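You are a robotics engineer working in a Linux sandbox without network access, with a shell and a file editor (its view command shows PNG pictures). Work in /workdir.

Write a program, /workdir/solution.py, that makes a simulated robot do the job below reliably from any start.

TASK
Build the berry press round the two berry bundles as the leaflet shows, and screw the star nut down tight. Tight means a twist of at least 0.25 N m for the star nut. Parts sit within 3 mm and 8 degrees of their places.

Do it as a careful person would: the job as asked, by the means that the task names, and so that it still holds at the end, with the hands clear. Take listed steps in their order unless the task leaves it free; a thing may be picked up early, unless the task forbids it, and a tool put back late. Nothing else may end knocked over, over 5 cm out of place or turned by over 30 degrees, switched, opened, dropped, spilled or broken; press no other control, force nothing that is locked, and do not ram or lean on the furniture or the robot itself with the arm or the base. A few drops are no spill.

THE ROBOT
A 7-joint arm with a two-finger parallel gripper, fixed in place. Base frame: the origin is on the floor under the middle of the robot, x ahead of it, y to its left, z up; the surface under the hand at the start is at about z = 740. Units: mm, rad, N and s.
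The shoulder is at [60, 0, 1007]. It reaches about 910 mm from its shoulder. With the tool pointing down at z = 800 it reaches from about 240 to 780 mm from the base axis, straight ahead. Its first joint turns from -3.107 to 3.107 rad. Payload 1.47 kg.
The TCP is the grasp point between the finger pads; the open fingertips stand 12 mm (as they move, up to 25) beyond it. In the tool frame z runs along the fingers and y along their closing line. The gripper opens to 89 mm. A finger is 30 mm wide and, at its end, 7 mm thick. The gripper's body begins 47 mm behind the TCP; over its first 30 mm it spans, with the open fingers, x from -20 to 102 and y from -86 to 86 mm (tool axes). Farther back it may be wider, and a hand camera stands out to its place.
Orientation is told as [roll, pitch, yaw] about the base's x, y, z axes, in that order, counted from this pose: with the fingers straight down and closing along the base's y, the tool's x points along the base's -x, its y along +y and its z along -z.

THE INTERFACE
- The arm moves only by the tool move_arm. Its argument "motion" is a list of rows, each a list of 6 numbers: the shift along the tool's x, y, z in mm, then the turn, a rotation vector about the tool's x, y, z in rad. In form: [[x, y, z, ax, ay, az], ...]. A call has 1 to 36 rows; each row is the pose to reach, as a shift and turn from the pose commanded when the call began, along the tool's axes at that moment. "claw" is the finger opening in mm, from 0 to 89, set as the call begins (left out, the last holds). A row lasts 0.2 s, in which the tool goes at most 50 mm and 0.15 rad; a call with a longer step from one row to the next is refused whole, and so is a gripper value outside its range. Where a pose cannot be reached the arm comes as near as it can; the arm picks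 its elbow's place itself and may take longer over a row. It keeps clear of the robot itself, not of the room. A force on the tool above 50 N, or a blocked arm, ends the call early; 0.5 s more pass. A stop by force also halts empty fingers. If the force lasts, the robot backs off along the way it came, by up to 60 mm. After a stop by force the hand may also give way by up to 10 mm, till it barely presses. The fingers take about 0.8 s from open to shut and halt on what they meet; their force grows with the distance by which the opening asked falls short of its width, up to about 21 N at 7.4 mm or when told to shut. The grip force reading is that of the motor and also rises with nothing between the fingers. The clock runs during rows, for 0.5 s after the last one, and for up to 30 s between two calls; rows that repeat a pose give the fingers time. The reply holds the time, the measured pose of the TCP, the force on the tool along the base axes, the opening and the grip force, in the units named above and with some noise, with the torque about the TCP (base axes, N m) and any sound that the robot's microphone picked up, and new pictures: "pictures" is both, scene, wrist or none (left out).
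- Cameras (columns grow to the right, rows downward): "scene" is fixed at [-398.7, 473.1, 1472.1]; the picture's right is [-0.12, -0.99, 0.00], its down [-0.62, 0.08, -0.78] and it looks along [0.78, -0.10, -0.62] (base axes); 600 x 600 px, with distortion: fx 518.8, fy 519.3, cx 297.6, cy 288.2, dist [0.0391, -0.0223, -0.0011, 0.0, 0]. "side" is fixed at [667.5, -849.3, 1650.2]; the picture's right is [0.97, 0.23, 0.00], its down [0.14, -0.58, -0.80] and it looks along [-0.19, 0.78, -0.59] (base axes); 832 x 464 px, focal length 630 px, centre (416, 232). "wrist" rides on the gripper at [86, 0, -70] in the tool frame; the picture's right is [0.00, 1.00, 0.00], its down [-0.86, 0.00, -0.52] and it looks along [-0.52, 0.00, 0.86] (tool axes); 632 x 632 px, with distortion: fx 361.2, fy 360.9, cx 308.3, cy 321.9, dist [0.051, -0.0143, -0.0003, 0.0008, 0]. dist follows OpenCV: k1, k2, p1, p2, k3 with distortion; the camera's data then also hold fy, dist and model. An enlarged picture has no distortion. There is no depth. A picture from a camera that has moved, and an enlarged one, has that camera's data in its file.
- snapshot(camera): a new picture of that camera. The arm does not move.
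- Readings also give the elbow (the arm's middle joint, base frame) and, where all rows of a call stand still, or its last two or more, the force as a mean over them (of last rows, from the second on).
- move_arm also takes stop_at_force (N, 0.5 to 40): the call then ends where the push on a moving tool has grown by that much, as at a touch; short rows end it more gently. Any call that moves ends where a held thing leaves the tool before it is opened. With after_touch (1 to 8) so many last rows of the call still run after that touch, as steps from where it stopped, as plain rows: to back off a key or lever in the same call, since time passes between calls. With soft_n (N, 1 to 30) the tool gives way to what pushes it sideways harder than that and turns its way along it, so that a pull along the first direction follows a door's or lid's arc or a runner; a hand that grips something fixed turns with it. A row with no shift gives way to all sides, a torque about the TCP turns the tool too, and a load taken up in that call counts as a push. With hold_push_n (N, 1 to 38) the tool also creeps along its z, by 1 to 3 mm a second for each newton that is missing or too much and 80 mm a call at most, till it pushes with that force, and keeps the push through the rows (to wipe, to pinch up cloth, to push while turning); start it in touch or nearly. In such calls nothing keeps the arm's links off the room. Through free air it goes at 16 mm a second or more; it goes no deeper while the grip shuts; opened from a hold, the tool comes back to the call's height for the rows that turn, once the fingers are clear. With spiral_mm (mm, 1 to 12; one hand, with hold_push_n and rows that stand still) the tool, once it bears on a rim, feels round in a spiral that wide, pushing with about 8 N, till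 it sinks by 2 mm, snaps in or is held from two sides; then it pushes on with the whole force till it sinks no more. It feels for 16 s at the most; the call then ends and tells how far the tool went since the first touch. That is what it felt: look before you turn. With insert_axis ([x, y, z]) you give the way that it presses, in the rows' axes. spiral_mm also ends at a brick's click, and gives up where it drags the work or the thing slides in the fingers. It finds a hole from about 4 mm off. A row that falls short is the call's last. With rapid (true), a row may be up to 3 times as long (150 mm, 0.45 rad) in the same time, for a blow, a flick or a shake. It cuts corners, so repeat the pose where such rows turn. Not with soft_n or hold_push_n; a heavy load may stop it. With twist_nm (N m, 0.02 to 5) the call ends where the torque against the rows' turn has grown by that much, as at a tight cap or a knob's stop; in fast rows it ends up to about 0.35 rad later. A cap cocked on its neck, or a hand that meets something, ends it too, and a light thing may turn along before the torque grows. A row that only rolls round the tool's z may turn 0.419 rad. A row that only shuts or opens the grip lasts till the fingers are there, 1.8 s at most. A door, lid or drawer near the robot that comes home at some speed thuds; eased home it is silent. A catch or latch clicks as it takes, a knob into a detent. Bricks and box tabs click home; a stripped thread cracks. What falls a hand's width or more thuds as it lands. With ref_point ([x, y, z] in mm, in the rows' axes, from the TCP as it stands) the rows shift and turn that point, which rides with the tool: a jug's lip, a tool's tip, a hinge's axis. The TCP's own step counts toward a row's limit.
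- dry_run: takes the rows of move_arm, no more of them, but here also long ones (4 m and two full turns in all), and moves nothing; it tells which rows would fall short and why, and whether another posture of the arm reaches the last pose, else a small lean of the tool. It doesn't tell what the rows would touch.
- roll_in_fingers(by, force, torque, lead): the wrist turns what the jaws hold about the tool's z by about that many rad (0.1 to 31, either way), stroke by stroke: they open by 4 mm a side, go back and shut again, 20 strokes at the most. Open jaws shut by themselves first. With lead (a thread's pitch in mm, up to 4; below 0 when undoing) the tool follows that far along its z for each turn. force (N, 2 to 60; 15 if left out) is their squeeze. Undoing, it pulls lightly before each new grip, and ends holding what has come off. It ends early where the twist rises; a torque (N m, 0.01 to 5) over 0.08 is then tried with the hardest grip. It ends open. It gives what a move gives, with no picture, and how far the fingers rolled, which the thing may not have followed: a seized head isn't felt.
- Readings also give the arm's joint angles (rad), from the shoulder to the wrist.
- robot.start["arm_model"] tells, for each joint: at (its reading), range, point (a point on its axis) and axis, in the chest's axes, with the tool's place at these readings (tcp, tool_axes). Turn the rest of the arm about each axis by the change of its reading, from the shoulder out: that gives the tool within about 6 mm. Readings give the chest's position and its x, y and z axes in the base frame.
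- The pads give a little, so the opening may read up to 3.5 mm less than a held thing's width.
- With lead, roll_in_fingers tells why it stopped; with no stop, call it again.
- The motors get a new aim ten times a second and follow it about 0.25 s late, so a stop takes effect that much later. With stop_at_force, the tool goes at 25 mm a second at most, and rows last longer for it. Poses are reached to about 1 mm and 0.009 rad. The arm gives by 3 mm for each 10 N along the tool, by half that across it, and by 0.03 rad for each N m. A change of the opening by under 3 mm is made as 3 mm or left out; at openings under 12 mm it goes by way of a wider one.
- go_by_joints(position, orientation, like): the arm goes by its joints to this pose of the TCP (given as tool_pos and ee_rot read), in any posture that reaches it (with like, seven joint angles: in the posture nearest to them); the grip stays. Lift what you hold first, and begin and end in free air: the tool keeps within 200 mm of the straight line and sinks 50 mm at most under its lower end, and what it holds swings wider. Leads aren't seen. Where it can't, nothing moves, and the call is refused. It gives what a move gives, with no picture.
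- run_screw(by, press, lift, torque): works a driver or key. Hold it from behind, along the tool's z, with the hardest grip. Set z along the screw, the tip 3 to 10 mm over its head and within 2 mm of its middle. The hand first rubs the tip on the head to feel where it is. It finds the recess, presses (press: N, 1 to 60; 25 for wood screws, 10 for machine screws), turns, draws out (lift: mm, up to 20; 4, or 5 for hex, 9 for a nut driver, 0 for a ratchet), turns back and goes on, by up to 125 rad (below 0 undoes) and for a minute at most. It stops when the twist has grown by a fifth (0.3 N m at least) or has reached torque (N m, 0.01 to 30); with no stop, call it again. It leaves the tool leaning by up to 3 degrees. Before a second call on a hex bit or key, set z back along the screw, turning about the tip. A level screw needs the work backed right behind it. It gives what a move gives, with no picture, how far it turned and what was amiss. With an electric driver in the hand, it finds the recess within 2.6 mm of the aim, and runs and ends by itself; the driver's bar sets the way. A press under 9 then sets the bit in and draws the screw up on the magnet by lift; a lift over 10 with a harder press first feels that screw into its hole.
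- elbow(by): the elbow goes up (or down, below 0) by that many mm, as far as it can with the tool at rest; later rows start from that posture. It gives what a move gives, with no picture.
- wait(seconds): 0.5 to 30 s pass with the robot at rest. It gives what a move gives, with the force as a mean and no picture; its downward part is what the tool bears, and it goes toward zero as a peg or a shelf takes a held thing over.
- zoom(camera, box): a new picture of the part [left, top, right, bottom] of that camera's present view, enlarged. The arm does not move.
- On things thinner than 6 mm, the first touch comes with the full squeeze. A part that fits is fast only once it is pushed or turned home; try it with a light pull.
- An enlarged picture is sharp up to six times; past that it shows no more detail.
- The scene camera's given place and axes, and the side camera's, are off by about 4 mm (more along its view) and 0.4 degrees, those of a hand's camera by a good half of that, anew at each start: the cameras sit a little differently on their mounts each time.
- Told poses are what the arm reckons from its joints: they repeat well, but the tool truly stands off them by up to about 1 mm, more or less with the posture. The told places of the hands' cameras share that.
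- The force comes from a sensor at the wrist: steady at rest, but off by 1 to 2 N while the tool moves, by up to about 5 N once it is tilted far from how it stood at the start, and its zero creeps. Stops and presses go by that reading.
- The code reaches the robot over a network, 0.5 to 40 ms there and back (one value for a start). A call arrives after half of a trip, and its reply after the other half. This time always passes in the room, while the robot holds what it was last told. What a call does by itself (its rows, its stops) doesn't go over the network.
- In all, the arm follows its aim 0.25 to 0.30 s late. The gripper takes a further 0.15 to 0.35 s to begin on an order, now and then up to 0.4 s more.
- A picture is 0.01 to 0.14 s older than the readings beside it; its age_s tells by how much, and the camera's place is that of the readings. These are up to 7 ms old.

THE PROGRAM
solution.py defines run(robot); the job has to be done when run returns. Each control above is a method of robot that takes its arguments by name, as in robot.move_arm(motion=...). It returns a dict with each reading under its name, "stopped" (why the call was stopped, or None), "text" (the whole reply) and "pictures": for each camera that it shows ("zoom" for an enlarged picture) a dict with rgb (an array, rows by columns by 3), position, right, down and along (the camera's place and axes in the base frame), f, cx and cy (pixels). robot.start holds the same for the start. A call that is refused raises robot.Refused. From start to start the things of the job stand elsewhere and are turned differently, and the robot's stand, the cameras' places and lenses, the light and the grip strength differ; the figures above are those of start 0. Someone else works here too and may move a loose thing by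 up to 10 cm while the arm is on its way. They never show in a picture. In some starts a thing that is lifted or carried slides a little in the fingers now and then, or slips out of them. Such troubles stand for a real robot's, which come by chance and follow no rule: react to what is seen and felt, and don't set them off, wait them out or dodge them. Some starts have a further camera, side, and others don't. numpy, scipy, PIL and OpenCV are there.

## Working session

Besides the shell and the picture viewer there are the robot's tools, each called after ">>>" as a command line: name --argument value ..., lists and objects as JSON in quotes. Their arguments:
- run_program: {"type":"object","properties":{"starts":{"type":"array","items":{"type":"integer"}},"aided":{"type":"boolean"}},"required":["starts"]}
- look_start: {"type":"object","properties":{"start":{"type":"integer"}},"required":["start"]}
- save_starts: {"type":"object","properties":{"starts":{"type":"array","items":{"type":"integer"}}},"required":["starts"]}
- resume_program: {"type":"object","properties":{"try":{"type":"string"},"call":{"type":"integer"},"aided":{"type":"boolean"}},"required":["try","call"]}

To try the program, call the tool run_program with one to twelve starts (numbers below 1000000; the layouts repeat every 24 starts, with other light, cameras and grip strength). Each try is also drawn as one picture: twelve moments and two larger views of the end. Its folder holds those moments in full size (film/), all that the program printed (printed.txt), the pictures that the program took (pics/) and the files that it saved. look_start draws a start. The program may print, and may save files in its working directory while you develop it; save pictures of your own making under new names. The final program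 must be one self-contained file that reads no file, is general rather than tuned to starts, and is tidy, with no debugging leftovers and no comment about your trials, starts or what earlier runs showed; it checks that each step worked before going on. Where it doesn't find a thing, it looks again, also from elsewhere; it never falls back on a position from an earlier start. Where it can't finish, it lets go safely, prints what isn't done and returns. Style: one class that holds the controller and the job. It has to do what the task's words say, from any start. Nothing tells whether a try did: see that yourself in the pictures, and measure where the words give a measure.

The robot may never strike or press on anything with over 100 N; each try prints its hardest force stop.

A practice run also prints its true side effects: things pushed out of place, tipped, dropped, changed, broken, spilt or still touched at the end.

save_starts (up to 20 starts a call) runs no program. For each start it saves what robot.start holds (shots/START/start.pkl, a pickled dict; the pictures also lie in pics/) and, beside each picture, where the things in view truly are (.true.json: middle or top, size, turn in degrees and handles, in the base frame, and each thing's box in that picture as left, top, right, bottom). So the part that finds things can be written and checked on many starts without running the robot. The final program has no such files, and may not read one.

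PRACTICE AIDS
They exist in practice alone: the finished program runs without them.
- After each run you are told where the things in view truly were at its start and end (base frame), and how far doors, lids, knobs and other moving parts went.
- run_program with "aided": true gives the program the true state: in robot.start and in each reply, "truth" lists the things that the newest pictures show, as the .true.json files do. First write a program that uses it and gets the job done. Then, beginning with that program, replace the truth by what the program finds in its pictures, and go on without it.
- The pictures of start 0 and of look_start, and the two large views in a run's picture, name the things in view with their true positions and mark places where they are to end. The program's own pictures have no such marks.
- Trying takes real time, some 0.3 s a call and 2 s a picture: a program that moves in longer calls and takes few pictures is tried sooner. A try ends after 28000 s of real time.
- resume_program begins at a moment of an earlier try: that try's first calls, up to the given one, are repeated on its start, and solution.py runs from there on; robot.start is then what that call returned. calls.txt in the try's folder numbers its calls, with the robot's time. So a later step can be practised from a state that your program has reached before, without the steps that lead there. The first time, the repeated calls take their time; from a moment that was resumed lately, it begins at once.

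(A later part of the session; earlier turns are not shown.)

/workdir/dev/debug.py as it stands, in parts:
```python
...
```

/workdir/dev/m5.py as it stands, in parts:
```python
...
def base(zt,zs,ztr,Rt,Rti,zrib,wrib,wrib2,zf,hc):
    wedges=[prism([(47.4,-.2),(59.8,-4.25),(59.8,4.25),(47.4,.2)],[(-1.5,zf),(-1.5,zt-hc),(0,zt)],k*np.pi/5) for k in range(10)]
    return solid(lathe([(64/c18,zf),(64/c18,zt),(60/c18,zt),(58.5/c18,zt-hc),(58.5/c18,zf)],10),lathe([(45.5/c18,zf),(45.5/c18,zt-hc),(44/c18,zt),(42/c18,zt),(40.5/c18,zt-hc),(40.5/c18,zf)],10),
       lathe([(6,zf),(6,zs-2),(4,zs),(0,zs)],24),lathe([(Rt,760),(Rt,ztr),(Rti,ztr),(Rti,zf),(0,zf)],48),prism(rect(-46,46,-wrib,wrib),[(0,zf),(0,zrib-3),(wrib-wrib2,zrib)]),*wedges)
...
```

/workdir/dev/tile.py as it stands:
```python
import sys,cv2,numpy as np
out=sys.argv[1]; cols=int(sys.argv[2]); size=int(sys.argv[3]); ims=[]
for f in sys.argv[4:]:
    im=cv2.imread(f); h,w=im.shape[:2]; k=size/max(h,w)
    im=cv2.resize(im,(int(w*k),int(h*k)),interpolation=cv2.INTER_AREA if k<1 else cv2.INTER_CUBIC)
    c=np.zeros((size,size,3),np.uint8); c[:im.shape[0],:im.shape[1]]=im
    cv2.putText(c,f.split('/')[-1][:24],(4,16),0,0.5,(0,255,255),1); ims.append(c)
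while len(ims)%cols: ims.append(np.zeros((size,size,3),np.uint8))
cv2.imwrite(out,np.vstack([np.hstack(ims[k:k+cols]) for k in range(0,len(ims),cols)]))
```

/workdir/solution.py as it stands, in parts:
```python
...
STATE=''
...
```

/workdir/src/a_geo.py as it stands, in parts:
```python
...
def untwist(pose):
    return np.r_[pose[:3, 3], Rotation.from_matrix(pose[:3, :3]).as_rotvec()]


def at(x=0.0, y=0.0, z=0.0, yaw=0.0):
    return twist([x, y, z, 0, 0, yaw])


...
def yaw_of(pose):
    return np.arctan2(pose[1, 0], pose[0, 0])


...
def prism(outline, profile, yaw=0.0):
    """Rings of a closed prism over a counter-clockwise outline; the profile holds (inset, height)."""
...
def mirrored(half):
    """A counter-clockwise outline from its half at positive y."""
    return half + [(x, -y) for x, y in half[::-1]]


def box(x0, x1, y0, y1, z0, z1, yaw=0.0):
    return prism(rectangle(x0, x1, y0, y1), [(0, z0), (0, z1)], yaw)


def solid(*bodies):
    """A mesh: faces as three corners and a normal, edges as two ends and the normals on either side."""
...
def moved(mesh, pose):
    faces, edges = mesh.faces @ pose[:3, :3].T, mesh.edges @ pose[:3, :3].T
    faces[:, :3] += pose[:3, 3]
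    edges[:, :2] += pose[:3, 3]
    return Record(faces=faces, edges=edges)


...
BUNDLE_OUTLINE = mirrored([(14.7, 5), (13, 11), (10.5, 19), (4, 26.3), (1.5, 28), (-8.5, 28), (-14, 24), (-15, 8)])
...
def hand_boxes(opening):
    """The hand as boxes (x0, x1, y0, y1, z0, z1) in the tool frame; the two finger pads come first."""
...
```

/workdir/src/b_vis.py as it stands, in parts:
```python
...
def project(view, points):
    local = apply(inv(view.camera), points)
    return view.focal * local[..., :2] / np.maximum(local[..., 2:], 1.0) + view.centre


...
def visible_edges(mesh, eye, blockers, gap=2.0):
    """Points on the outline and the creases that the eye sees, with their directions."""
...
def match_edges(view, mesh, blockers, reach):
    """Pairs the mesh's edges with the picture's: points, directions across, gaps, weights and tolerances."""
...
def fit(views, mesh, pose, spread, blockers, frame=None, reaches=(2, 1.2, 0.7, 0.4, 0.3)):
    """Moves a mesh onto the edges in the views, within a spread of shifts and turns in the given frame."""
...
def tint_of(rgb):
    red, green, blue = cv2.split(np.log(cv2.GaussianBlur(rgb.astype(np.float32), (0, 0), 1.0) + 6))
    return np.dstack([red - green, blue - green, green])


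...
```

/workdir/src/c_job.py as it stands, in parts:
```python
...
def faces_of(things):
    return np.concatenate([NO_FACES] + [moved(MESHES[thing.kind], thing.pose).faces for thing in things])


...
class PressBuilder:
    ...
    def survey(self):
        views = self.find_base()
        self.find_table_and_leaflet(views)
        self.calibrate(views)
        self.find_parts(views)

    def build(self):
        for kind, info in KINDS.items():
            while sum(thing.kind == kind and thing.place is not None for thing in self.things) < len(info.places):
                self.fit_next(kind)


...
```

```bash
sed -i 's/^from scipy.spatial.transform import Rotation/from scipy.optimize import least_squares\nfrom scipy.spatial import cKDTree\nfrom scipy.spatial.transform import Rotation/' src/a_geo.py
cat > dev/debug.py <<'E'


import pickle, time, base64, traceback
np.set_printoptions(suppress=True, linewidth=220, precision=2)
NAMES = {'berry bundle': 'bundle', 'oak stave': 'stave', 'black hoop': 'black hoop', 'rimmed top hoop': 'top hoop', 'pressing plate': 'plate', 'pressing block': 'block'}
def short(v):
    if isinstance(v, (float, np.floating)): return f'{v:.2f}'
    if isinstance(v, np.ndarray) and v.shape == (6,): return '[%.1f %.1f %.1f | %.1f %.1f %.1f]' % (*v[:3], *np.degrees(v[3:]))
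    if isinstance(v, np.ndarray) and v.shape == (4, 4): return '<%.0f %.0f %.0f y%.0f t%.0f>' % (*v[:3, 3], np.degrees(yaw_of(v)), np.degrees(np.arccos(np.clip(abs(v[2, 2]), 0, 1))))
    if isinstance(v, (list, tuple, np.ndarray)): return '[' + ' '.join(short(x) for x in v) + ']'
    if isinstance(v, Record): return '{' + ' '.join(f'{k}={short(x)}' for k, x in vars(v).items() if x is not None and not (k == 'grip' and hasattr(v, 'drop')) and k not in ('turn',)) + '}'
    return str(v)
class Counted:
    def __init__(s, robot): s.r = robot; s.n = CALL0; s.start = robot.start; s.Refused = robot.Refused; s.truth = None; s.t = 0
    def __getattr__(s, name):
        def call(**kw):
            s.n += 1
            try: r = getattr(s.r, name)(**kw)
            except s.Refused as e: print(f'  #{s.n} REFUSED', name, str(e)[:200]); raise
            if r.get('truth'): s.truth = r['truth']
            s.t = r.get('time', s.t)
            if r.get('stopped'): print(f'  #{s.n} STOP', name, str(r['stopped'])[:150], r.get('ft_force'))
            for k in r:
                if 'sound' in k or 'hear' in k: print(f'  #{s.n} SOUND', r[k])
            if name in ('roll_in_fingers',): print(f'  #{s.n}', name, kw, r['text'][:600])
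            return r
        return call
class Debug(PressBuilder):
    shots = 0
    def view_of(self, picture):
        v = super().view_of(picture); v.rgb = picture['rgb']; return v
    def look(self, *a, **k):
        v = super().look(*a, **k); self.shots += 1; v.n = self.robot.n; v.tool = self.tool; v.opening = self.opening
        pickle.dump(dict(rgb=v.rgb, camera=v.camera, focal=v.focal, centre=v.centre, tool=self.tool, opening=self.opening, state=self.state(), truth=self.robot.truth), open(f'v{v.n:04d}.pkl', 'wb'))
        return v
    def state(self):
        return pickle.dumps({k: v for k, v in vars(self).items() if k not in ('robot', 'reading', 'lens', 'tool', 'opening')} | dict(lens_=(self.lens.focal, self.lens.centre)))
    def trace(self, tag, thing=None, view=None, pose=None, **named):
        line = f'#{self.robot.n} t{self.robot.t:.0f} {tag} {thing.kind if thing else ""} ' + ' '.join(f'{k}={short(v)}' for k, v in named.items())
        if view is not None and pose is not None:
            if tag in ('measure', 'found'): line += ' ' + short(pose)
            if self.robot.truth and thing.kind in NAMES.values():
                mid = apply(pose, UP * MESHES[thing.kind].faces[:, :3, 2].max() / 2)
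                c = [t for t in self.robot.truth if NAMES.get(t['name']) == thing.kind]
                if c:
                    t = min(c, key=lambda t: norm(mid - t['centre'])); line += f" | err {short(mid - t['centre'])} yaw {np.degrees(wrapped(2*(yaw_of(pose)-np.radians(t['yaw'])))/2 if thing.kind != 'bundle' else wrapped(yaw_of(pose)-np.radians(t['yaw']))):.0f} tilt {t['tilt']}"
            im = getattr(view, 'im', None)
            if im is None: im = view.im = np.ascontiguousarray(view.rgb[:, :, ::-1]); cv2.putText(im, f'{view.n} {tag}', (4, 18), 0, .6, (0, 255, 255), 2)
            P, _ = visible_edges(moved(MESHES[thing.kind], pose), view.camera[:3, 3], np.concatenate([view.hand, self.near(thing)]), 1.5)
            for u, w in project(view, P): cv2.circle(im, (int(round(np.clip(u, -9, 999))), int(round(np.clip(w, -9, 999)))), 1 if tag != 'base' else 0, (0, 255, 0) if tag != 'base' else (255, 255, 0), -1)
            cv2.imwrite(f'o{view.n:04d}.jpg', im)
        print(line, flush=True)
    def fit_next(self, kind):
        open(f's{self.robot.n:04d}.pkl', 'wb').write(self.state()); print(f'== #{self.robot.n} {kind} cpu {time.process_time():.0f}')
        return super().fit_next(kind)
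def run(robot):
    r = Counted(robot)
    if STATE:
        b = Debug.__new__(Debug); d = pickle.loads(base64.b64decode(STATE)); f, c = d.pop('lens_'); vars(b).update(d); b.robot = r
        b.lens = Record(focal=f, centre=c, tone=np.zeros((632, 632, 3))); b.note(robot.start)
    else:
        b = Debug(r)
    try: main(b)
    except Exception: traceback.print_exc(file=__import__('sys').stdout)
    open('s_end.pkl', 'wb').write(b.state())
E
cat > dev/build.py <<'E'
"""build.py final | build.py MAINFILE [try call]"""
import sys,base64
src=''.join(open(f'/workdir/src/{n}.py').read() for n in ('a_geo','b_vis','c_job'))
if sys.argv[1]!='final':
    state,call='',0
    if len(sys.argv)>2:
        call=int(sys.argv[3]); state=base64.b64encode(open(f'/workdir/runs/{sys.argv[2]}/'+(sys.argv[4] if len(sys.argv)>4 else f's{call:04d}.pkl'),'rb').read()).decode()
    src+=open('/workdir/dev/debug.py').read()+f'\nSTATE={state!r}\nCALL0={call}\n'+open(sys.argv[1]).read()
open('/workdir/solution.py','w').write(src)
E
cat > dev/m_survey.py <<'E'
def main(b):
    b.survey()
    print('mount', short(untwist(b.mount)), 'cpu', time.process_time())
    for t in b.things:
        if t.kind != 'stave': print(t.kind, short(t.pose), end='; ')
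E
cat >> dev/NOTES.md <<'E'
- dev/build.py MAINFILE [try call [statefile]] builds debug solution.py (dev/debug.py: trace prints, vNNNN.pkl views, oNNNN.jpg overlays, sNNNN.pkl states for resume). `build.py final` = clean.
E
python dev/build.py dev/m_survey.py; time python -c "import solution"
```

```text
real	0m1.195s
user	0m1.065s
sys	0m0.133s
```

>>> run_program --starts '[0,1]' --aided true

```text
start 0: the program ran to its end; ended at 22 s after 14 calls; force stops 0; side effects: none; picture: runs/010_start0/film.png
truly, at the start (base frame, mm): berry bundle middle [391.0, 761.0, 776.0], turned 166.0 degrees; berry bundle middle [95.0, 619.0, 776.0], turned -177.0 degrees; oak stave middle [129.0, 537.0, 798.0], turned -61.0 degrees; oak stave middle [151.0, 499.0, 798.0], turned -61.0 degrees; oak stave middle [172.0, 460.0, 798.0], turned -61.0 degrees; oak stave middle [193.0, 421.0, 798.0], turned -61.0 degrees; oak stave middle [214.0, 383.0, 798.0], turned -61.0 degrees; oak stave middle [491.0, 196.0, 798.0], turned -49.0 degrees; oak stave middle [519.0, 162.0, 798.0], turned -49.0 degrees; oak stave middle [548.0, 129.0, 798.0], turned -49.0 degrees; oak stave middle [577.0, 96.0, 798.0], turned -49.0 degrees; oak stave middle [606.0, 63.0, 798.0], turned -49.0 degrees; black hoop middle [412.0, 558.0, 747.0], turned -41.0 degrees; rimmed top hoop middle [734.0, 162.0, 748.0], turned 175.0 degrees; pressing plate middle [710.0, -74.0, 760.0], turned 98.0 degrees; pressing block middle [372.0, 250.0, 751.0], turned 55.0 degrees
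truly, at the end (base frame, mm): berry bundle middle [391.0, 761.0, 776.0], turned 166.0 degrees; berry bundle middle [95.0, 619.0, 776.0], turned -177.0 degrees; oak stave middle [129.0, 537.0, 798.0], turned -61.0 degrees; oak stave middle [151.0, 499.0, 798.0], turned -61.0 degrees; oak stave middle [172.0, 460.0, 798.0], turned -61.0 degrees; oak stave middle [193.0, 421.0, 798.0], turned -61.0 degrees; oak stave middle [214.0, 383.0, 798.0], turned -61.0 degrees; oak stave middle [491.0, 196.0, 798.0], turned -49.0 degrees; oak stave middle [519.0, 162.0, 798.0], turned -49.0 degrees; oak stave middle [548.0, 129.0, 798.0], turned -49.0 degrees; oak stave middle [577.0, 96.0, 798.0], turned -49.0 degrees; oak stave middle [606.0, 63.0, 798.0], turned -49.0 degrees; black hoop middle [412.0, 558.0, 747.0], turned -41.0 degrees; rimmed top hoop middle [734.0, 162.0, 748.0], turned 175.0 degrees; pressing plate middle [710.0, -74.0, 760.0], turned 98.0 degrees; pressing block middle [372.0, 250.0, 751.0], turned 55.0 degrees
mount [-1.1 0.3 1.6 | 0.0 -0.0 0.2] cpu 11.85255718
base <446 375 740 y46 t0>; leaflet <647 452 740 y45 t0>; rack <550 128 740 y132 t0>; rack <172 459 740 y120 t0>; bundle <392 763 740 y165 t0>; bundle <94 618 740 y-172 t0>; top hoop <736 162 740 y-3 t0>; plate <712 -75 740 y10 t0>; block <374 248 740 y53 t0>; nut <505 70 740 y7 t0>; black hoop <413 557 740 y138 t0>;

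start 1: the program ran to its end; ended at 23 s after 14 calls; force stops 0; side effects: none; picture: runs/010_start1/film.png
truly, at the start (base frame, mm): berry bundle middle [351.0, 388.0, 776.0], turned -70.0 degrees; berry bundle middle [133.0, 670.0, 776.0], turned -39.0 degrees; oak stave middle [161.0, 546.0, 798.0], turned -30.0 degrees; oak stave middle [199.0, 524.0, 798.0], turned -30.0 degrees; oak stave middle [237.0, 502.0, 798.0], turned -30.0 degrees; oak stave middle [276.0, 480.0, 798.0], turned -30.0 degrees; oak stave middle [314.0, 458.0, 798.0], turned -30.0 degrees; oak stave middle [565.0, 110.0, 798.0], turned -52.0 degrees; oak stave middle [592.0, 75.0, 798.0], turned -52.0 degrees; oak stave middle [619.0, 40.0, 798.0], turned -52.0 degrees; oak stave middle [646.0, 5.0, 798.0], turned -52.0 degrees; oak stave middle [672.0, -30.0, 798.0], turned -52.0 degrees; black hoop middle [344.0, 708.0, 747.0], turned -63.0 degrees; rimmed top hoop middle [704.0, 268.0, 748.0], turned 103.0 degrees; pressing plate middle [835.0, 111.0, 760.0], turned -65.0 degrees; pressing block middle [385.0, 263.0, 751.0], turned -131.0 degrees
truly, at the end (base frame, mm): berry bundle middle [351.0, 388.0, 776.0], turned -70.0 degrees; berry bundle middle [133.0, 670.0, 776.0], turned -39.0 degrees; oak stave middle [161.0, 546.0, 798.0], turned -30.0 degrees; oak stave middle [199.0, 524.0, 798.0], turned -30.0 degrees; oak stave middle [237.0, 502.0, 798.0], turned -30.0 degrees; oak stave middle [276.0, 480.0, 798.0], turned -30.0 degrees; oak stave middle [314.0, 458.0, 798.0], turned -30.0 degrees; oak stave middle [565.0, 110.0, 798.0], turned -52.0 degrees; oak stave middle [592.0, 75.0, 798.0], turned -52.0 degrees; oak stave middle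 [619.0, 40.0, 798.0], turned -52.0 degrees; oak stave middle [646.0, 5.0, 798.0], turned -52.0 degrees; oak stave middle [672.0, -30.0, 798.0], turned -52.0 degrees; black hoop middle [344.0, 708.0, 747.0], turned -63.0 degrees; rimmed top hoop middle [704.0, 268.0, 748.0], turned 103.0 degrees; pressing plate middle [835.0, 111.0, 760.0], turned -65.0 degrees; pressing block middle [385.0, 263.0, 751.0], turned -131.0 degrees
mount [1.7 2.2 -1.9 | 0.1 0.1 -0.2] cpu 12.169697405
base <516 375 740 y45 t0>; leaflet <626 515 740 y45 t0>; rack <618 40 740 y128 t0>; rack <236 502 740 y150 t0>; bundle <350 389 740 y-72 t0>; bundle <130 671 740 y-38 t0>; top hoop <704 269 740 y102 t0>; plate <836 112 740 y12 t0>; block <385 265 740 y48 t0>; nut <458 248 740 y15 t0>; black hoop <343 709 740 y117 t0>;
```

```bash
cd /workdir; cat > dev/m_all.py <<'E'
def main(b):
    if not STATE: b.survey(); print('mount', short(untwist(b.mount)), 'base', untwist(b.base.pose)[[0,1,2]], np.degrees(yaw_of(b.base.pose)))
    b.build()
E
python dev/build.py dev/m_all.py
```

```text
(no output)
```

>>> run_program --starts '[0]' --aided true

```text
start 0: the program ran to its end; ended at 462 s after 226 calls; force stops 0; side effects: berry stave is still touched; picture: runs/011_start0/film.png
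truly, at the start (base frame, mm): berry bundle middle [391.0, 761.0, 776.0], turned 166.0 degrees; berry bundle middle [95.0, 619.0, 776.0], turned -177.0 degrees; oak stave middle [129.0, 537.0, 798.0], turned -61.0 degrees; oak stave middle [151.0, 499.0, 798.0], turned -61.0 degrees; oak stave middle [172.0, 460.0, 798.0], turned -61.0 degrees; oak stave middle [193.0, 421.0, 798.0], turned -61.0 degrees; oak stave middle [214.0, 383.0, 798.0], turned -61.0 degrees; oak stave middle [491.0, 196.0, 798.0], turned -49.0 degrees; oak stave middle [519.0, 162.0, 798.0], turned -49.0 degrees; oak stave middle [548.0, 129.0, 798.0], turned -49.0 degrees; oak stave middle [577.0, 96.0, 798.0], turned -49.0 degrees; oak stave middle [606.0, 63.0, 798.0], turned -49.0 degrees; black hoop middle [412.0, 558.0, 747.0], turned -41.0 degrees; rimmed top hoop middle [734.0, 162.0, 748.0], turned 175.0 degrees; pressing plate middle [710.0, -74.0, 760.0], turned 98.0 degrees; pressing block middle [372.0, 250.0, 751.0], turned 55.0 degrees
truly, at the end (base frame, mm): berry bundle middle [427.0, 393.0, 798.0], turned 134.0 degrees; berry bundle middle [464.0, 357.0, 798.0], turned -42.0 degrees; oak stave middle [129.0, 537.0, 798.0], turned -61.0 degrees; oak stave middle [482.0, 339.0, 812.0], turned 135.0 degrees; oak stave middle [422.0, 329.0, 812.0], turned 63.0 degrees; oak stave middle [394.0, 383.0, 812.0], turned -9.0 degrees; oak stave middle [409.0, 411.0, 812.0], turned -44.0 degrees; oak stave middle [469.0, 421.0, 812.0], turned -117.0 degrees; oak stave middle [438.0, 427.0, 812.0], turned -81.0 degrees; oak stave middle [399.0, 351.0, 812.0], turned 27.0 degrees; oak stave middle [454.0, 323.0, 812.0], turned 99.0 degrees; oak stave middle [606.0, 62.0, 943.0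], turned -46.0 degrees; black hoop middle [412.0, 558.0, 747.0], turned -41.0 degrees; rimmed top hoop middle [734.0, 162.0, 748.0], turned 175.0 degrees; pressing plate middle [710.0, -74.0, 760.0], turned 98.0 degrees; pressing block middle [372.0, 250.0, 751.0], turned 55.0 degrees
0 tilt 0
#184 t380 gripped stave width=12 opening=12.00 force=20.70
#188 t386 held stave quality=0.96 slid=[0.5 -1.0 -0.4 | -0.4 0.9 -0.2] | err [0.09 -0.25 -0.36] yaw -0 tilt 1
#188 t386 base base quality=0.81 off=[-0.7 0.1 0.2 | -0.0 -0.0 0.1]
#191 t391 held stave quality=0.95 slid=[-0.0 0.5 -0.1 | -0.1 0.1 -0.2] | err [-0.02 0.41 0.53] yaw -0 tilt 0
#191 t391 base base quality=0.88 off=[-0.5 0.3 0.1 | -0.1 -0.0 0.4]
#193 t395 lowered stave left=[0.23 0.04 0.40] force=[0.30 0.00 -1.10] free=True
#196 t399 seated stave quality=0.95 off=[0.6 -0.1 -0.1 | 0.1 -0.2 0.1] | err [0.05 0.12 0.07] yaw 1 tilt 0
== #196 stave cpu 95
#196 t399 plan stave plan={grip={tool=<-0 -1 108 y-90 t30> width=12 cost=2.54} way={place=<-0 -52 23 y-90 t0> drop=0.50 tool=<482 338 870 y-134 t30> cost=3.55} cost=3.55}
#201 t415 measure stave score=0.53 quality=0.84 all=[[0.53 0.84]] <149 498 748 y119 t1> | err [-1.54 -0.96 0.01] yaw -0 tilt 0
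#204 t421 gripped stave width=12 opening=12.00 force=20.80
#209 t428 held stave quality=0.97 slid=[0.3 -0.3 0.6 | 0.2 1.2 -0.2] | err [0.29 0.07 -0.35] yaw -0 tilt 1
#209 t428 base base quality=0.81 off=[-0.9 -0.8 -0.2 | -0.1 0.0 0.1]
#212 t434 held stave quality=0.91 slid=[0.0 0.6 -0.6 | -0.1 -0.0 -0.1] | err [0.01 -0.25 0.28] yaw 0 tilt 0
#212 t434 base base quality=0.88 off=[-0.5 -0.3 0.2 | -0.1 -0.0 0.2]
#214 t438 lowered stave left=[-0.49 0.50 0.36] force=[0.40 0.40 -1.00] free=True
#217 t441 seated stave quality=0.95 off=[-0.0 0.3 0.4 | -0.1 -0.2 -0.3] | err [0.73 -0.23 0.50] yaw 0 tilt 0
== #217 stave cpu 107
#217 t441 plan stave plan={grip={tool=<-0 -1 108 y-90 t30> width=12 cost=2.54} way={place=<31 -42 23 y-54 t0> drop=0.50 tool=<497 366 870 y-98 t30> cost=3.55} cost=3.55}
#220 t453 measure stave score=0.58 quality=0.86 all=[[0.58 0.86]] <604 61 748 y134 t1> | err [-1.46 -1.89 0.10] yaw 3 tilt 0
#223 t459 gripped stave width=12 opening=12.00 force=21.10
  #226 REFUSED go_by_joints it found no way there; nothing moved
Traceback (most recent call last):
  File "solution.py", line 1091, in run
    try: main(b)
         ~~~~^^^
  File "solution.py", line 1099, in main
    b.build()
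    ~~~~~~~^^
  File "solution.py", line 1022, in build
    self.fit_next(kind)
    ~~~~~~~~~~~~~^^^^^^
  File "solution.py", line 1083, in fit_next
    return super().fit_next(kind)
           ~~~~~~~~~~~~~~~~^^^^^^
  File "solution.py", line 1011, in fit_next
    raise RuntimeError(f'the {kind} is not in its place')
RuntimeError: the stave is not in its place
```

```bash
cd /workdir
cut -c1-210 runs/011_start0/printed.txt | head -48; tail -8 runs/011_start0/calls.txt | cut -c1-330; ls runs/011_start0/o*.jpg | head -16 | xargs python dev/tile.py dev/t.png 4 470
```

```text
mount [-1.1 0.1 2.0 | 0.0 -0.0 0.2] base [445.51 374.87 739.14] 45.52215808966967
== #14 bundle cpu 13
#14 t22 plan bundle plan={grip={tool=<-2 -1 71 y-90 t30> width=30 cost=1.50} stop=<226 635 739 y180 t0> cost=2.97}
#17 t39 measure bundle score=0.85 quality=0.65 all=[[0.85 0.65] [0.66 0.32]] <390 762 740 y166 t0> | err [-0.54 0.56 -0.27] yaw 0 tilt 0
#20 t45 gripped bundle width=30 opening=30.50 force=20.80
#23 t48 held bundle quality=0.87 slid=[-0.4 1.5 1.4 | 1.1 -1.3 1.1] | err [-0.23 0.13 -1.53] yaw -0 tilt 2
#27 t56 plan bundle plan={grip={tool=<-3 0 68 y-0 t16> width=56 cost=0.80} way={place=<0 24 23 y90 t0> drop=0.50 tool=<431 389 831 y136 t16> cost=0.93} cost=0.93}
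#30 t60 measure bundle score=0.79 quality=0.65 all=[[0.79 0.65] [0.70 0.40]] <229 637 738 y-179 t0> | err [1.93 0.70 -1.84] yaw 1 tilt 0
#33 t65 gripped bundle width=56 opening=56.00 force=20.50
#36 t69 held bundle quality=0.73 slid=[-0.4 -0.4 -0.2 | 0.0 0.5 -0.1] | err [1.65 -2.06 -1.16] yaw 1 tilt 0
#36 t69 base base quality=0.84 off=[-0.1 0.6 -0.1 | 0.0 0.1 -0.4]
#39 t77 held bundle quality=0.68 slid=[-0.1 0.1 -0.6 | -0.1 0.1 0.1] | err [1.72 -1.42 -0.82] yaw 1 tilt 1
#39 t77 base base quality=0.82 off=[-0.1 0.4 0.3 | -0.0 0.1 -0.6]
#41 t82 lowered bundle left=[0.11 0.51 -0.00] force=[-0.10 0.20 -1.10] free=True
#44 t85 seated bundle quality=0.61 off=[-0.3 0.3 0.3 | 0.0 0.2 -0.9] | err [1.68 -1.99 0.41] yaw 1 tilt 0
== #44 bundle cpu 17
#44 t85 plan bundle plan={grip={tool=<-3 0 68 y-0 t16> width=56 cost=0.80} way={place=<0 -24 23 y-90 t0> drop=0.50 tool=<460 361 831 y-44 t16> cost=0.93} cost=0.93}
#49 t91 measure bundle score=0.73 quality=0.62 all=[[0.73 0.62] [0.69 0.41]] <95 619 740 y175 t0> | err [0.29 0.35 -0.35] yaw -8 tilt 0
#52 t97 gripped bundle width=56 opening=57.20 force=21.00
#57 t106 held bundle quality=0.71 slid=[-2.2 -0.6 1.9 | -0.4 -0.3 -1.0] | err [-1.73 2.40 -1.04] yaw -3 tilt 0
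#57 t106 base base quality=0.79 off=[0.3 -0.7 -0.4 | -0.1 -0.0 0.1]
#60 t113 held bundle quality=0.76 slid=[-0.6 0.0 0.5 | -0.1 0.8 -1.0] | err [-1.46 2.99 -1.17] yaw -3 tilt 0
#60 t113 base base quality=0.82 off=[0.5 -0.5 0.2 | -0.0 -0.1 0.2]
#62 t118 lowered bundle left=[-0.57 -0.11 -0.34] force=[-0.30 0.50 -0.60] free=True
#65 t121 seated bundle quality=0.66 off=[-0.9 0.9 -3.1 | 0.2 0.5 2.6] | err [-1.59 2.40 -3.00] yaw 0 tilt 0
== #65 stave cpu 21
#65 t121 plan stave plan={grip={tool=<0 0 103 y180 t0> width=24 cost=0.00} way={place=<49 16 23 y18 t0> drop=0.50 tool=<469 421 866 y-116 t0> cost=0.19} cost=0.19}
#68 t139 measure stave score=0.83 quality=0.95 all=[[0.83 0.95]] <491 196 748 y131 t0> | err [-0.16 -0.13 0.08] yaw 0 tilt 0
#71 t144 gripped stave width=24 opening=24.00 force=21.30
#75 t150 held stave quality=0.96 slid=[-0.6 -0.4 0.4 | -0.2 0.1 -0.1] | err [0.27 0.64 -0.28] yaw -0 tilt 0
#75 t150 base base quality=0.79 off=[0.2 -0.6 0.2 | -0.0 -0.0 0.1]
#78 t155 held stave quality=0.86 slid=[0.6 -0.2 -0.2 | 0.4 0.8 0.1] | err [0.25 -0.28 0.36] yaw -0 tilt 0
#78 t155 base base quality=0.85 off=[0.2 -0.6 0.2 | -0.1 -0.0 -0.5]
#80 t159 lowered stave left=[0.06 0.21 0.47] force=[0.60 -0.30 0.20] free=True
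#83 t162 seated stave quality=0.93 off=[0.1 -0.4 0.4 | -0.1 0.1 -0.2] | err [0.06 0.45 0.52] yaw 0 tilt 0
== #83 stave cpu 37
#83 t162 plan stave plan={grip={tool=<-0 -1 108 y-90 t30> width=12 cost=2.54} way={place=<31 42 23 y54 t0> drop=0.50 tool=<438 426 870 y10 t30> cost=3.55} cost=3.55}
#88 t178 measure stave score=0.61 quality=0.84 all=[[0.61 0.84]] <517 160 748 y134 t0> | err [-1.59 -1.72 0.23] yaw 3 tilt 0
#91 t184 gripped stave width=12 opening=12.00 force=20.70
#96 t190 held stave quality=0.96 slid=[3.1 -0.7 -0.9 | -0.5 0.6 -0.3] | err [-0.59 0.61 0.01] yaw 0 tilt 0
#96 t190 base base quality=0.83 off=[0.2 0.1 -1.6 | 0.0 0.1 -0.0]
#99 t196 held stave quality=0.88 slid=[-0.2 -0.2 -0.7 | 0.1 0.1 0.0] | err [-0.02 0.70 -0.19] yaw 0 tilt 1
#99 t196 base base quality=0.87 off=[1.2 -0.1 0.2 | 0.0 -0.1 -0.2]
#101 t200 lowered stave left=[-0.21 0.10 -0.11] force=[-0.50 0.10 0.80] free=True
#104 t203 seated stave quality=0.94 off=[1.1 -0.4 -0.3 | 0.2 -0.1 -0.2] | err [-0.70 0.20 -0.20] yaw 0 tilt 0
== #104 stave cpu 47
#104 t203 plan stave plan={grip={tool=<-0 -1 108 y-90 t30> width=12 cost=2.54} way={place=<0 52 23 y90 t0> drop=0.50 tool=<409 412 870 y46 t30> cost=3.55} cost=3.55}
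#107 t214 measure stave score=0.47 quality=0.96 all=[[0.47 0.96]] <213 383 748 y119 t1> | err [-0.25 -0.27 -0.02] yaw 0 tilt 0
218 448.9 s move_arm
219 453.4 s go_by_joints
220 453.4 s zoom
221 454.5 s move_arm
222 457.1 s move_arm
223 459.2 s move_arm
224 460.6 s move_arm
225 462.4 s go_by_joints
```

View /workdir/dev/t.png

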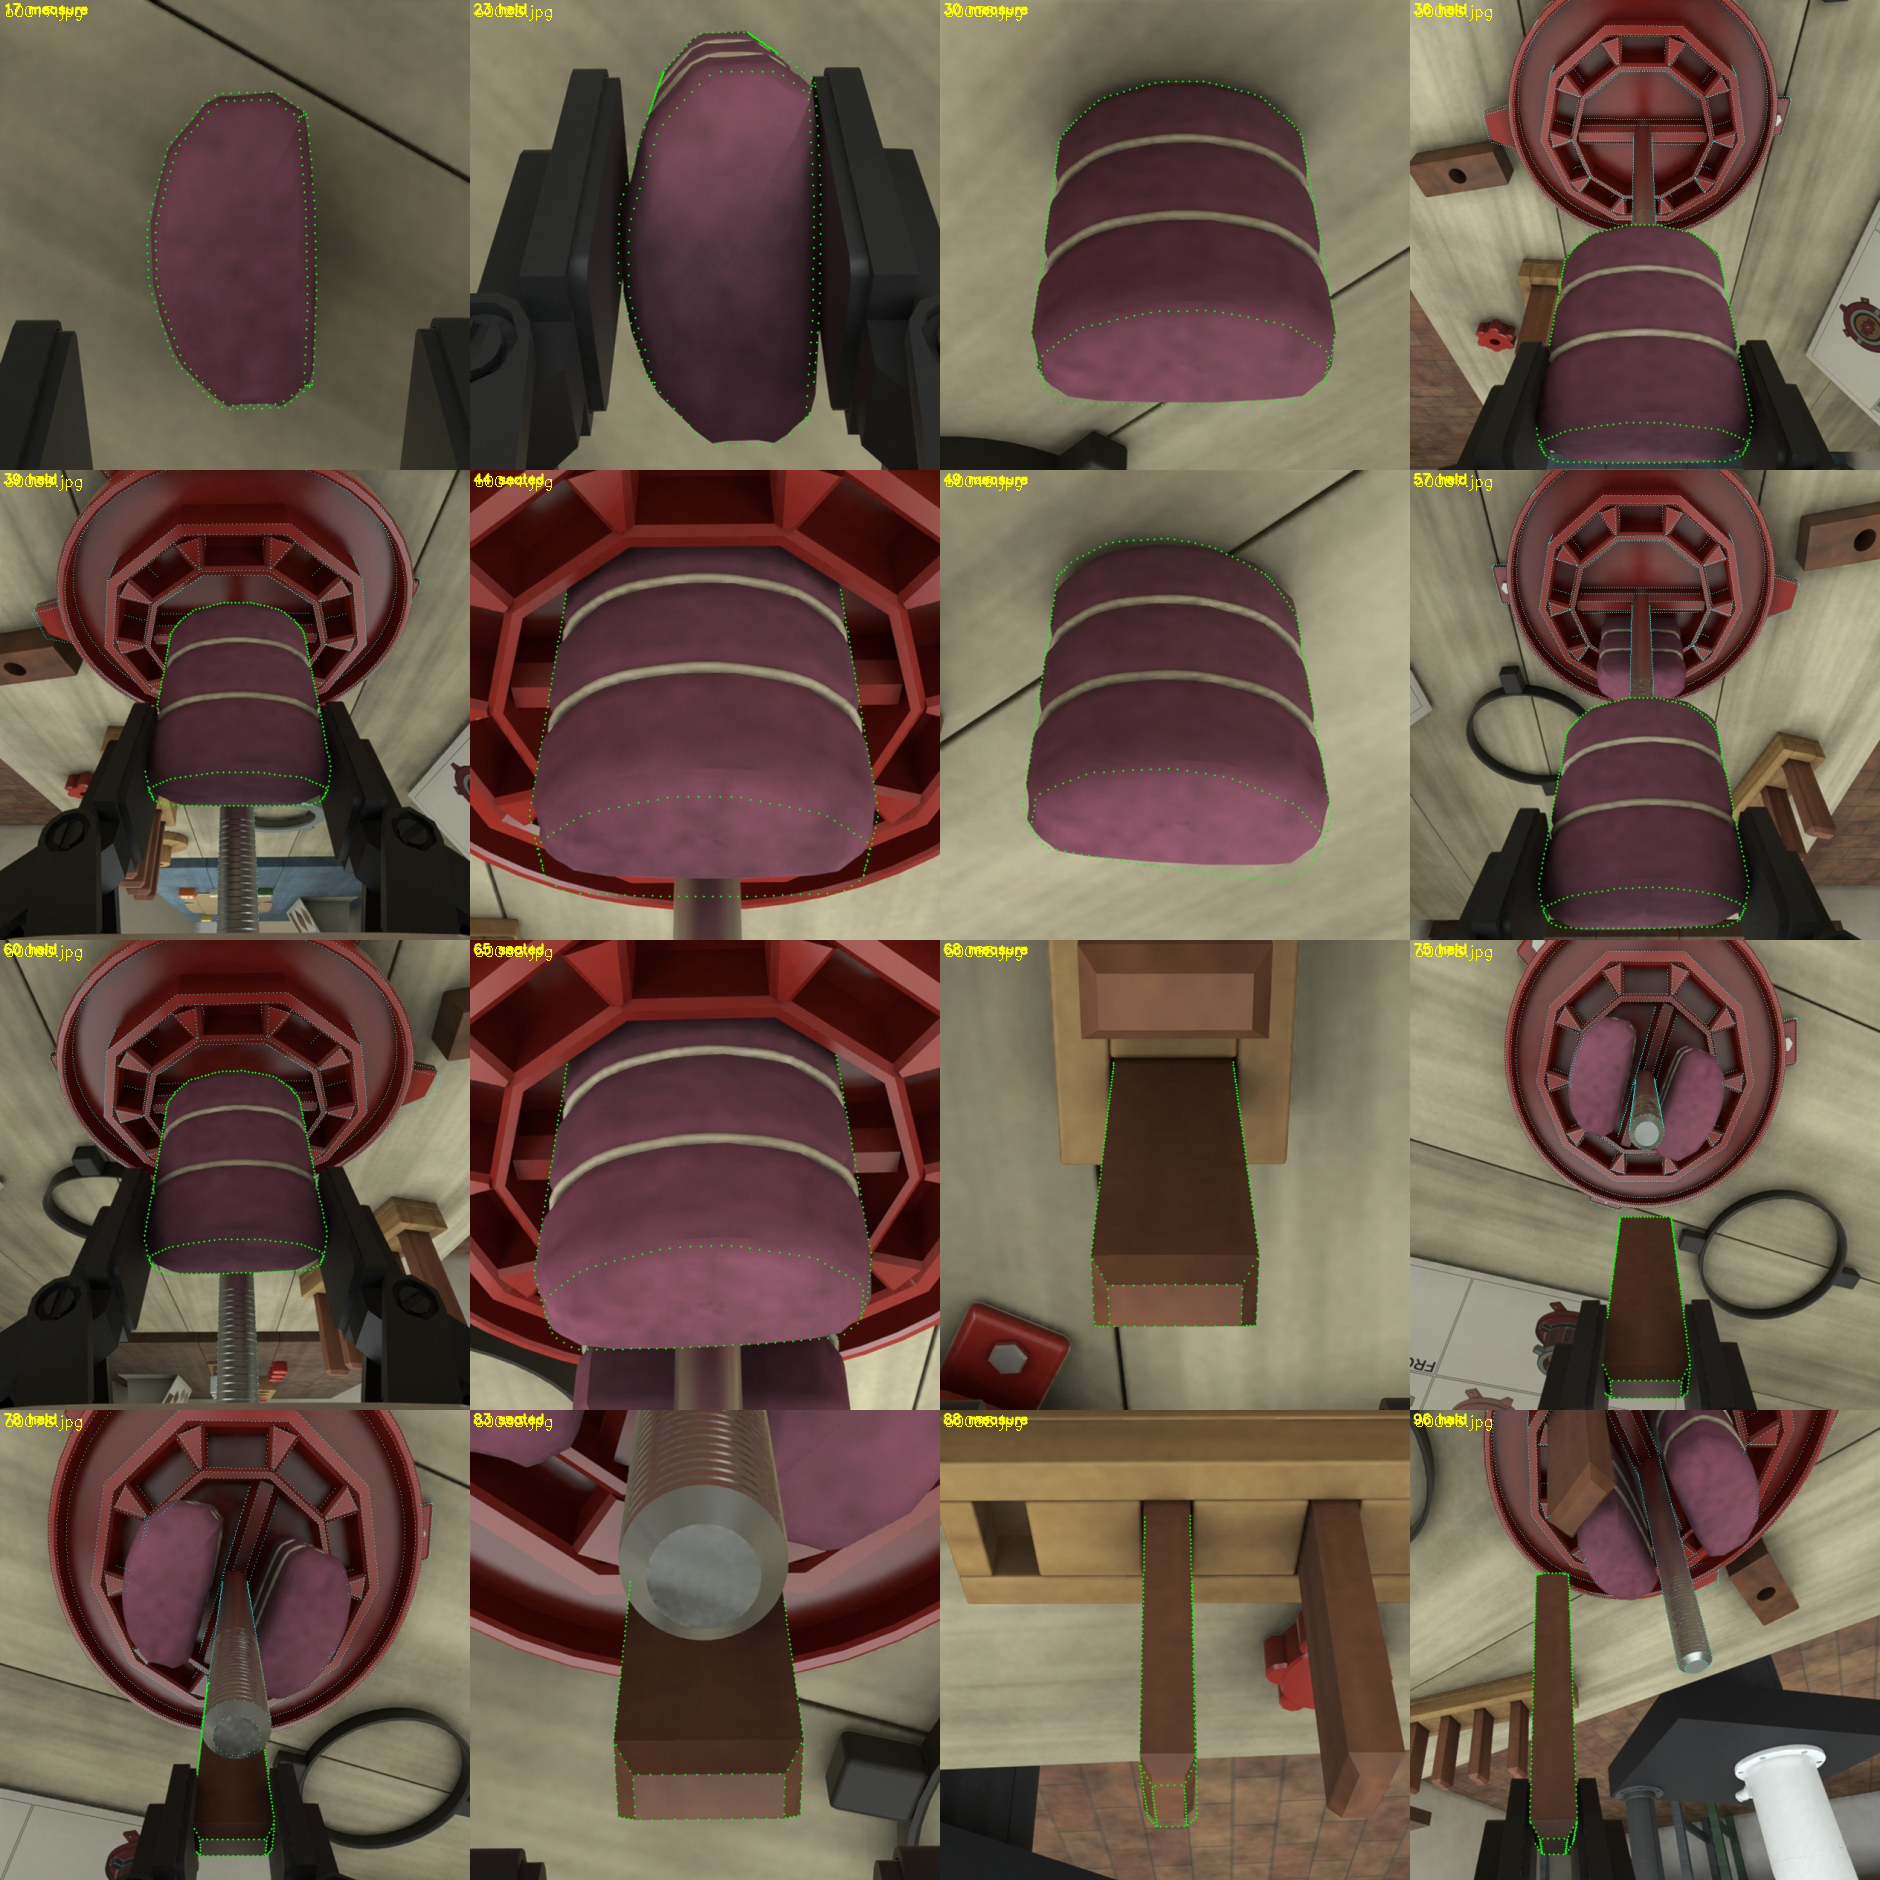

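```bash
cd /workdir; cat > dev/lib.py <<'E'
import sys,pickle,json,glob,time
exec(''.join(open(f'/workdir/src/{n}.py').read() for n in ('a_geo','b_vis','c_job')))
CALL0=0;STATE=''
exec(open('/workdir/dev/debug.py').read())
def load(run,n):
    """-> (builder in that state, view)"""
    d=pickle.load(open(f'/workdir/runs/{run}/v{n:04d}.pkl','rb')); b=builder(d['state']); b.tool=d['tool']; b.opening=d['opening']; rgb=d['rgb']
    v=Record(rgb=rgb,camera=d['camera'],focal=d['focal'],centre=d['centre'],tone=cv2.GaussianBlur(np.log(rgb.astype(np.float32)+20),(0,0),0.8),tint=tint_of(rgb)-b.table_tint,open=np.ones(rgb.shape[:2],np.float32),truth=d['truth'],n=n)
    v.hand=moved(solid(*[box(*x) for x in hand_boxes(b.opening)[:15]]),b.tool).faces; b.look=lambda *a,**k:v; b.robot=Record(n=n,t=0,truth=d['truth'])
    return b,v
def builder(state):
    if isinstance(state,str): state=open('/workdir/runs/'+state,'rb').read()
    b=Debug.__new__(Debug); d=pickle.loads(state); d.pop('lens_'); vars(b).update(d); b.robot=Record(n=0,t=0,truth=None); return b
def overlay(v,meshes,k=1,blockers=np.zeros((0,4,3)),gap=1.0):
    im=cv2.resize(np.ascontiguousarray(v.rgb[:,:,::-1]),None,fx=k,fy=k,interpolation=cv2.INTER_CUBIC)
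    for m in meshes:
        P,_=visible_edges(m,v.camera[:3,3],blockers,gap)
        for u,w in (project(v,P)+.5)*k-.5:
            if 0<=u<im.shape[1]-1 and 0<=w<im.shape[0]-1: im[int(round(w)):int(round(w))+2,int(round(u)):int(round(u))+2]=(0,255,0)
    return im
def sheet(ims,cols,size=None,out='/workdir/dev/t.png'):
    if size: ims=[cv2.resize(i,(size,size),interpolation=cv2.INTER_AREA) for i in ims]
    ims=list(ims)
    while len(ims)%cols: ims.append(ims[0]*0)
    cv2.imwrite(out,np.vstack([np.hstack(ims[k:k+cols]) for k in range(0,len(ims),cols)]))
def truth(s):
    out={}
    for f in glob.glob(f'/workdir/shots/{s%24}/pics/*.true.json'):
        for t in json.load(open(f))['things']:
            if t['name'] in NAMES: out[(t['name'],*t['centre'])]=(NAMES[t['name']],at(t['centre'][0],t['centre'][1],t['foot_top_z'][0],np.radians(t['yaw'])))
    return list(out.values())
E
cat > dev/k6.py <<'E'
exec(open('/workdir/dev/lib.py').read())
D=[]
for n in (17,23,30,36,39,44,49,57,60,65,75,78):
    b,v=load('011_start0',n); c=[t for t in v.truth if t['name']=='berry bundle']
    t=min(c,key=lambda t:norm(b.tool[:3,3]-t['centre'])); T=at(*t['centre'],np.radians(t['yaw']))@at(z=-36)
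    D.append((v,T,faces_of([b.base])))
def mesh(x):
    o=mirrored([tuple(p) for p in x[:16].reshape(-1,2)]); a,h,a2,h2=x[16:20]
    return solid(prism(o,[(a,0),(a2,h2),(0,h),(0,72-h),(a2,72-h2),(a,72)]))
x=np.r_[np.ravel(BUNDLE_OUTLINE[:8]),4,7,1.5,3]; x0=x.copy(); P=[T for _,T,_ in D]
for reach in (2,2,1.5,1,1,.7,.7,.5,.5,.4,.3):
    m=mesh(x); J=[];R=[];W=[]
    for i,(v,T,bl) in enumerate(D):
        P[i]=fit([v],m,T,[.2,.2,.15,.002,.002,.004],bl,reaches=(reach,reach)).pose
        w=moved(m,P[i]); pts,ac,gap,wt,_=match_edges(v,w,np.concatenate([v.hand,bl]),reach)
        a,bb=w.edges[:,0],w.edges[:,1]; d=bb-a; s=np.clip(((pts[:,None]-a)*d).sum(2)/(d*d).sum(1),0,1); e=norm(a+s[...,None]*d-pts[:,None],axis=2).argmin(1); s=s[np.arange(len(e)),e][:,None]
        rows=[]
        for k in range(len(x)):
            E=moved(mesh(x+.01*np.eye(len(x))[k]),P[i]).edges[e]; rows.append(((E[:,0]*(1-s)+E[:,1]*s-pts)*ac).sum(1)/.01)
        J.append(np.array(rows).T);R.append(gap);W.append(wt)
    J,R,W=map(np.concatenate,(J,R,W)); dx=0*x
    for _ in range(6):
        w=4*W/(1+((J@dx-R)/(.5*reach))**2); dx=np.linalg.solve((J.T*w)@J+np.eye(len(x))*2,(J.T*w)@R-2*(x-x0))
    x+=dx
print(x,np.median(abs(R))); 
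for (v,T,bl),p in zip(D,P):
    f=fit([v],mesh(x),T,[3,3,2,.02,.02,.1],bl); print(short(untwist(inv(T)@f.pose)),round(f.quality,2),end='; ')
sheet([overlay(D[i][0],[moved(mesh(x),P[i])],blockers=D[i][0].hand,gap=1.5) for i in (0,1,2,4,6,11)],3,500)
E
python dev/k6.py
```

```text
[ 13.96   4.94  12.79  10.99  10.19  18.82   3.76  25.89   1.47  27.27  -7.69  27.77 -13.4   23.55 -14.87   7.96   2.69   6.85   1.4    3.03] 0.21088172613602424
[0.5 -0.6 1.5 | 0.1 0.0 0.1] 0.62; [0.3 0.2 0.8 | 0.7 -0.8 -0.2] 0.86; [0.3 -0.7 0.1 | -0.1 0.1 1.0] 0.77; [-0.2 0.4 0.0 | -0.0 0.2 1.2] 0.75; [-0.2 -0.7 -0.0 | -0.1 -1.1 0.1] 0.72; [0.2 0.3 -0.5 | 0.1 0.3 0.4] 0.69; [-0.2 0.4 -1.0 | -0.0 0.0 0.6] 0.77; [-0.5 1.1 0.1 | 0.5 -0.8 0.4] 0.79; [-0.1 1.6 0.2 | 0.3 0.2 -0.3] 0.77; [-0.1 0.6 -0.3 | 0.2 0.4 0.2] 0.71; [0.4 -0.9 0.9 | -0.9 -0.8 1.7] 0.56; [1.1 -1.2 -0.3 | -1.0 -0.8 -0.8] 0.68; 
```

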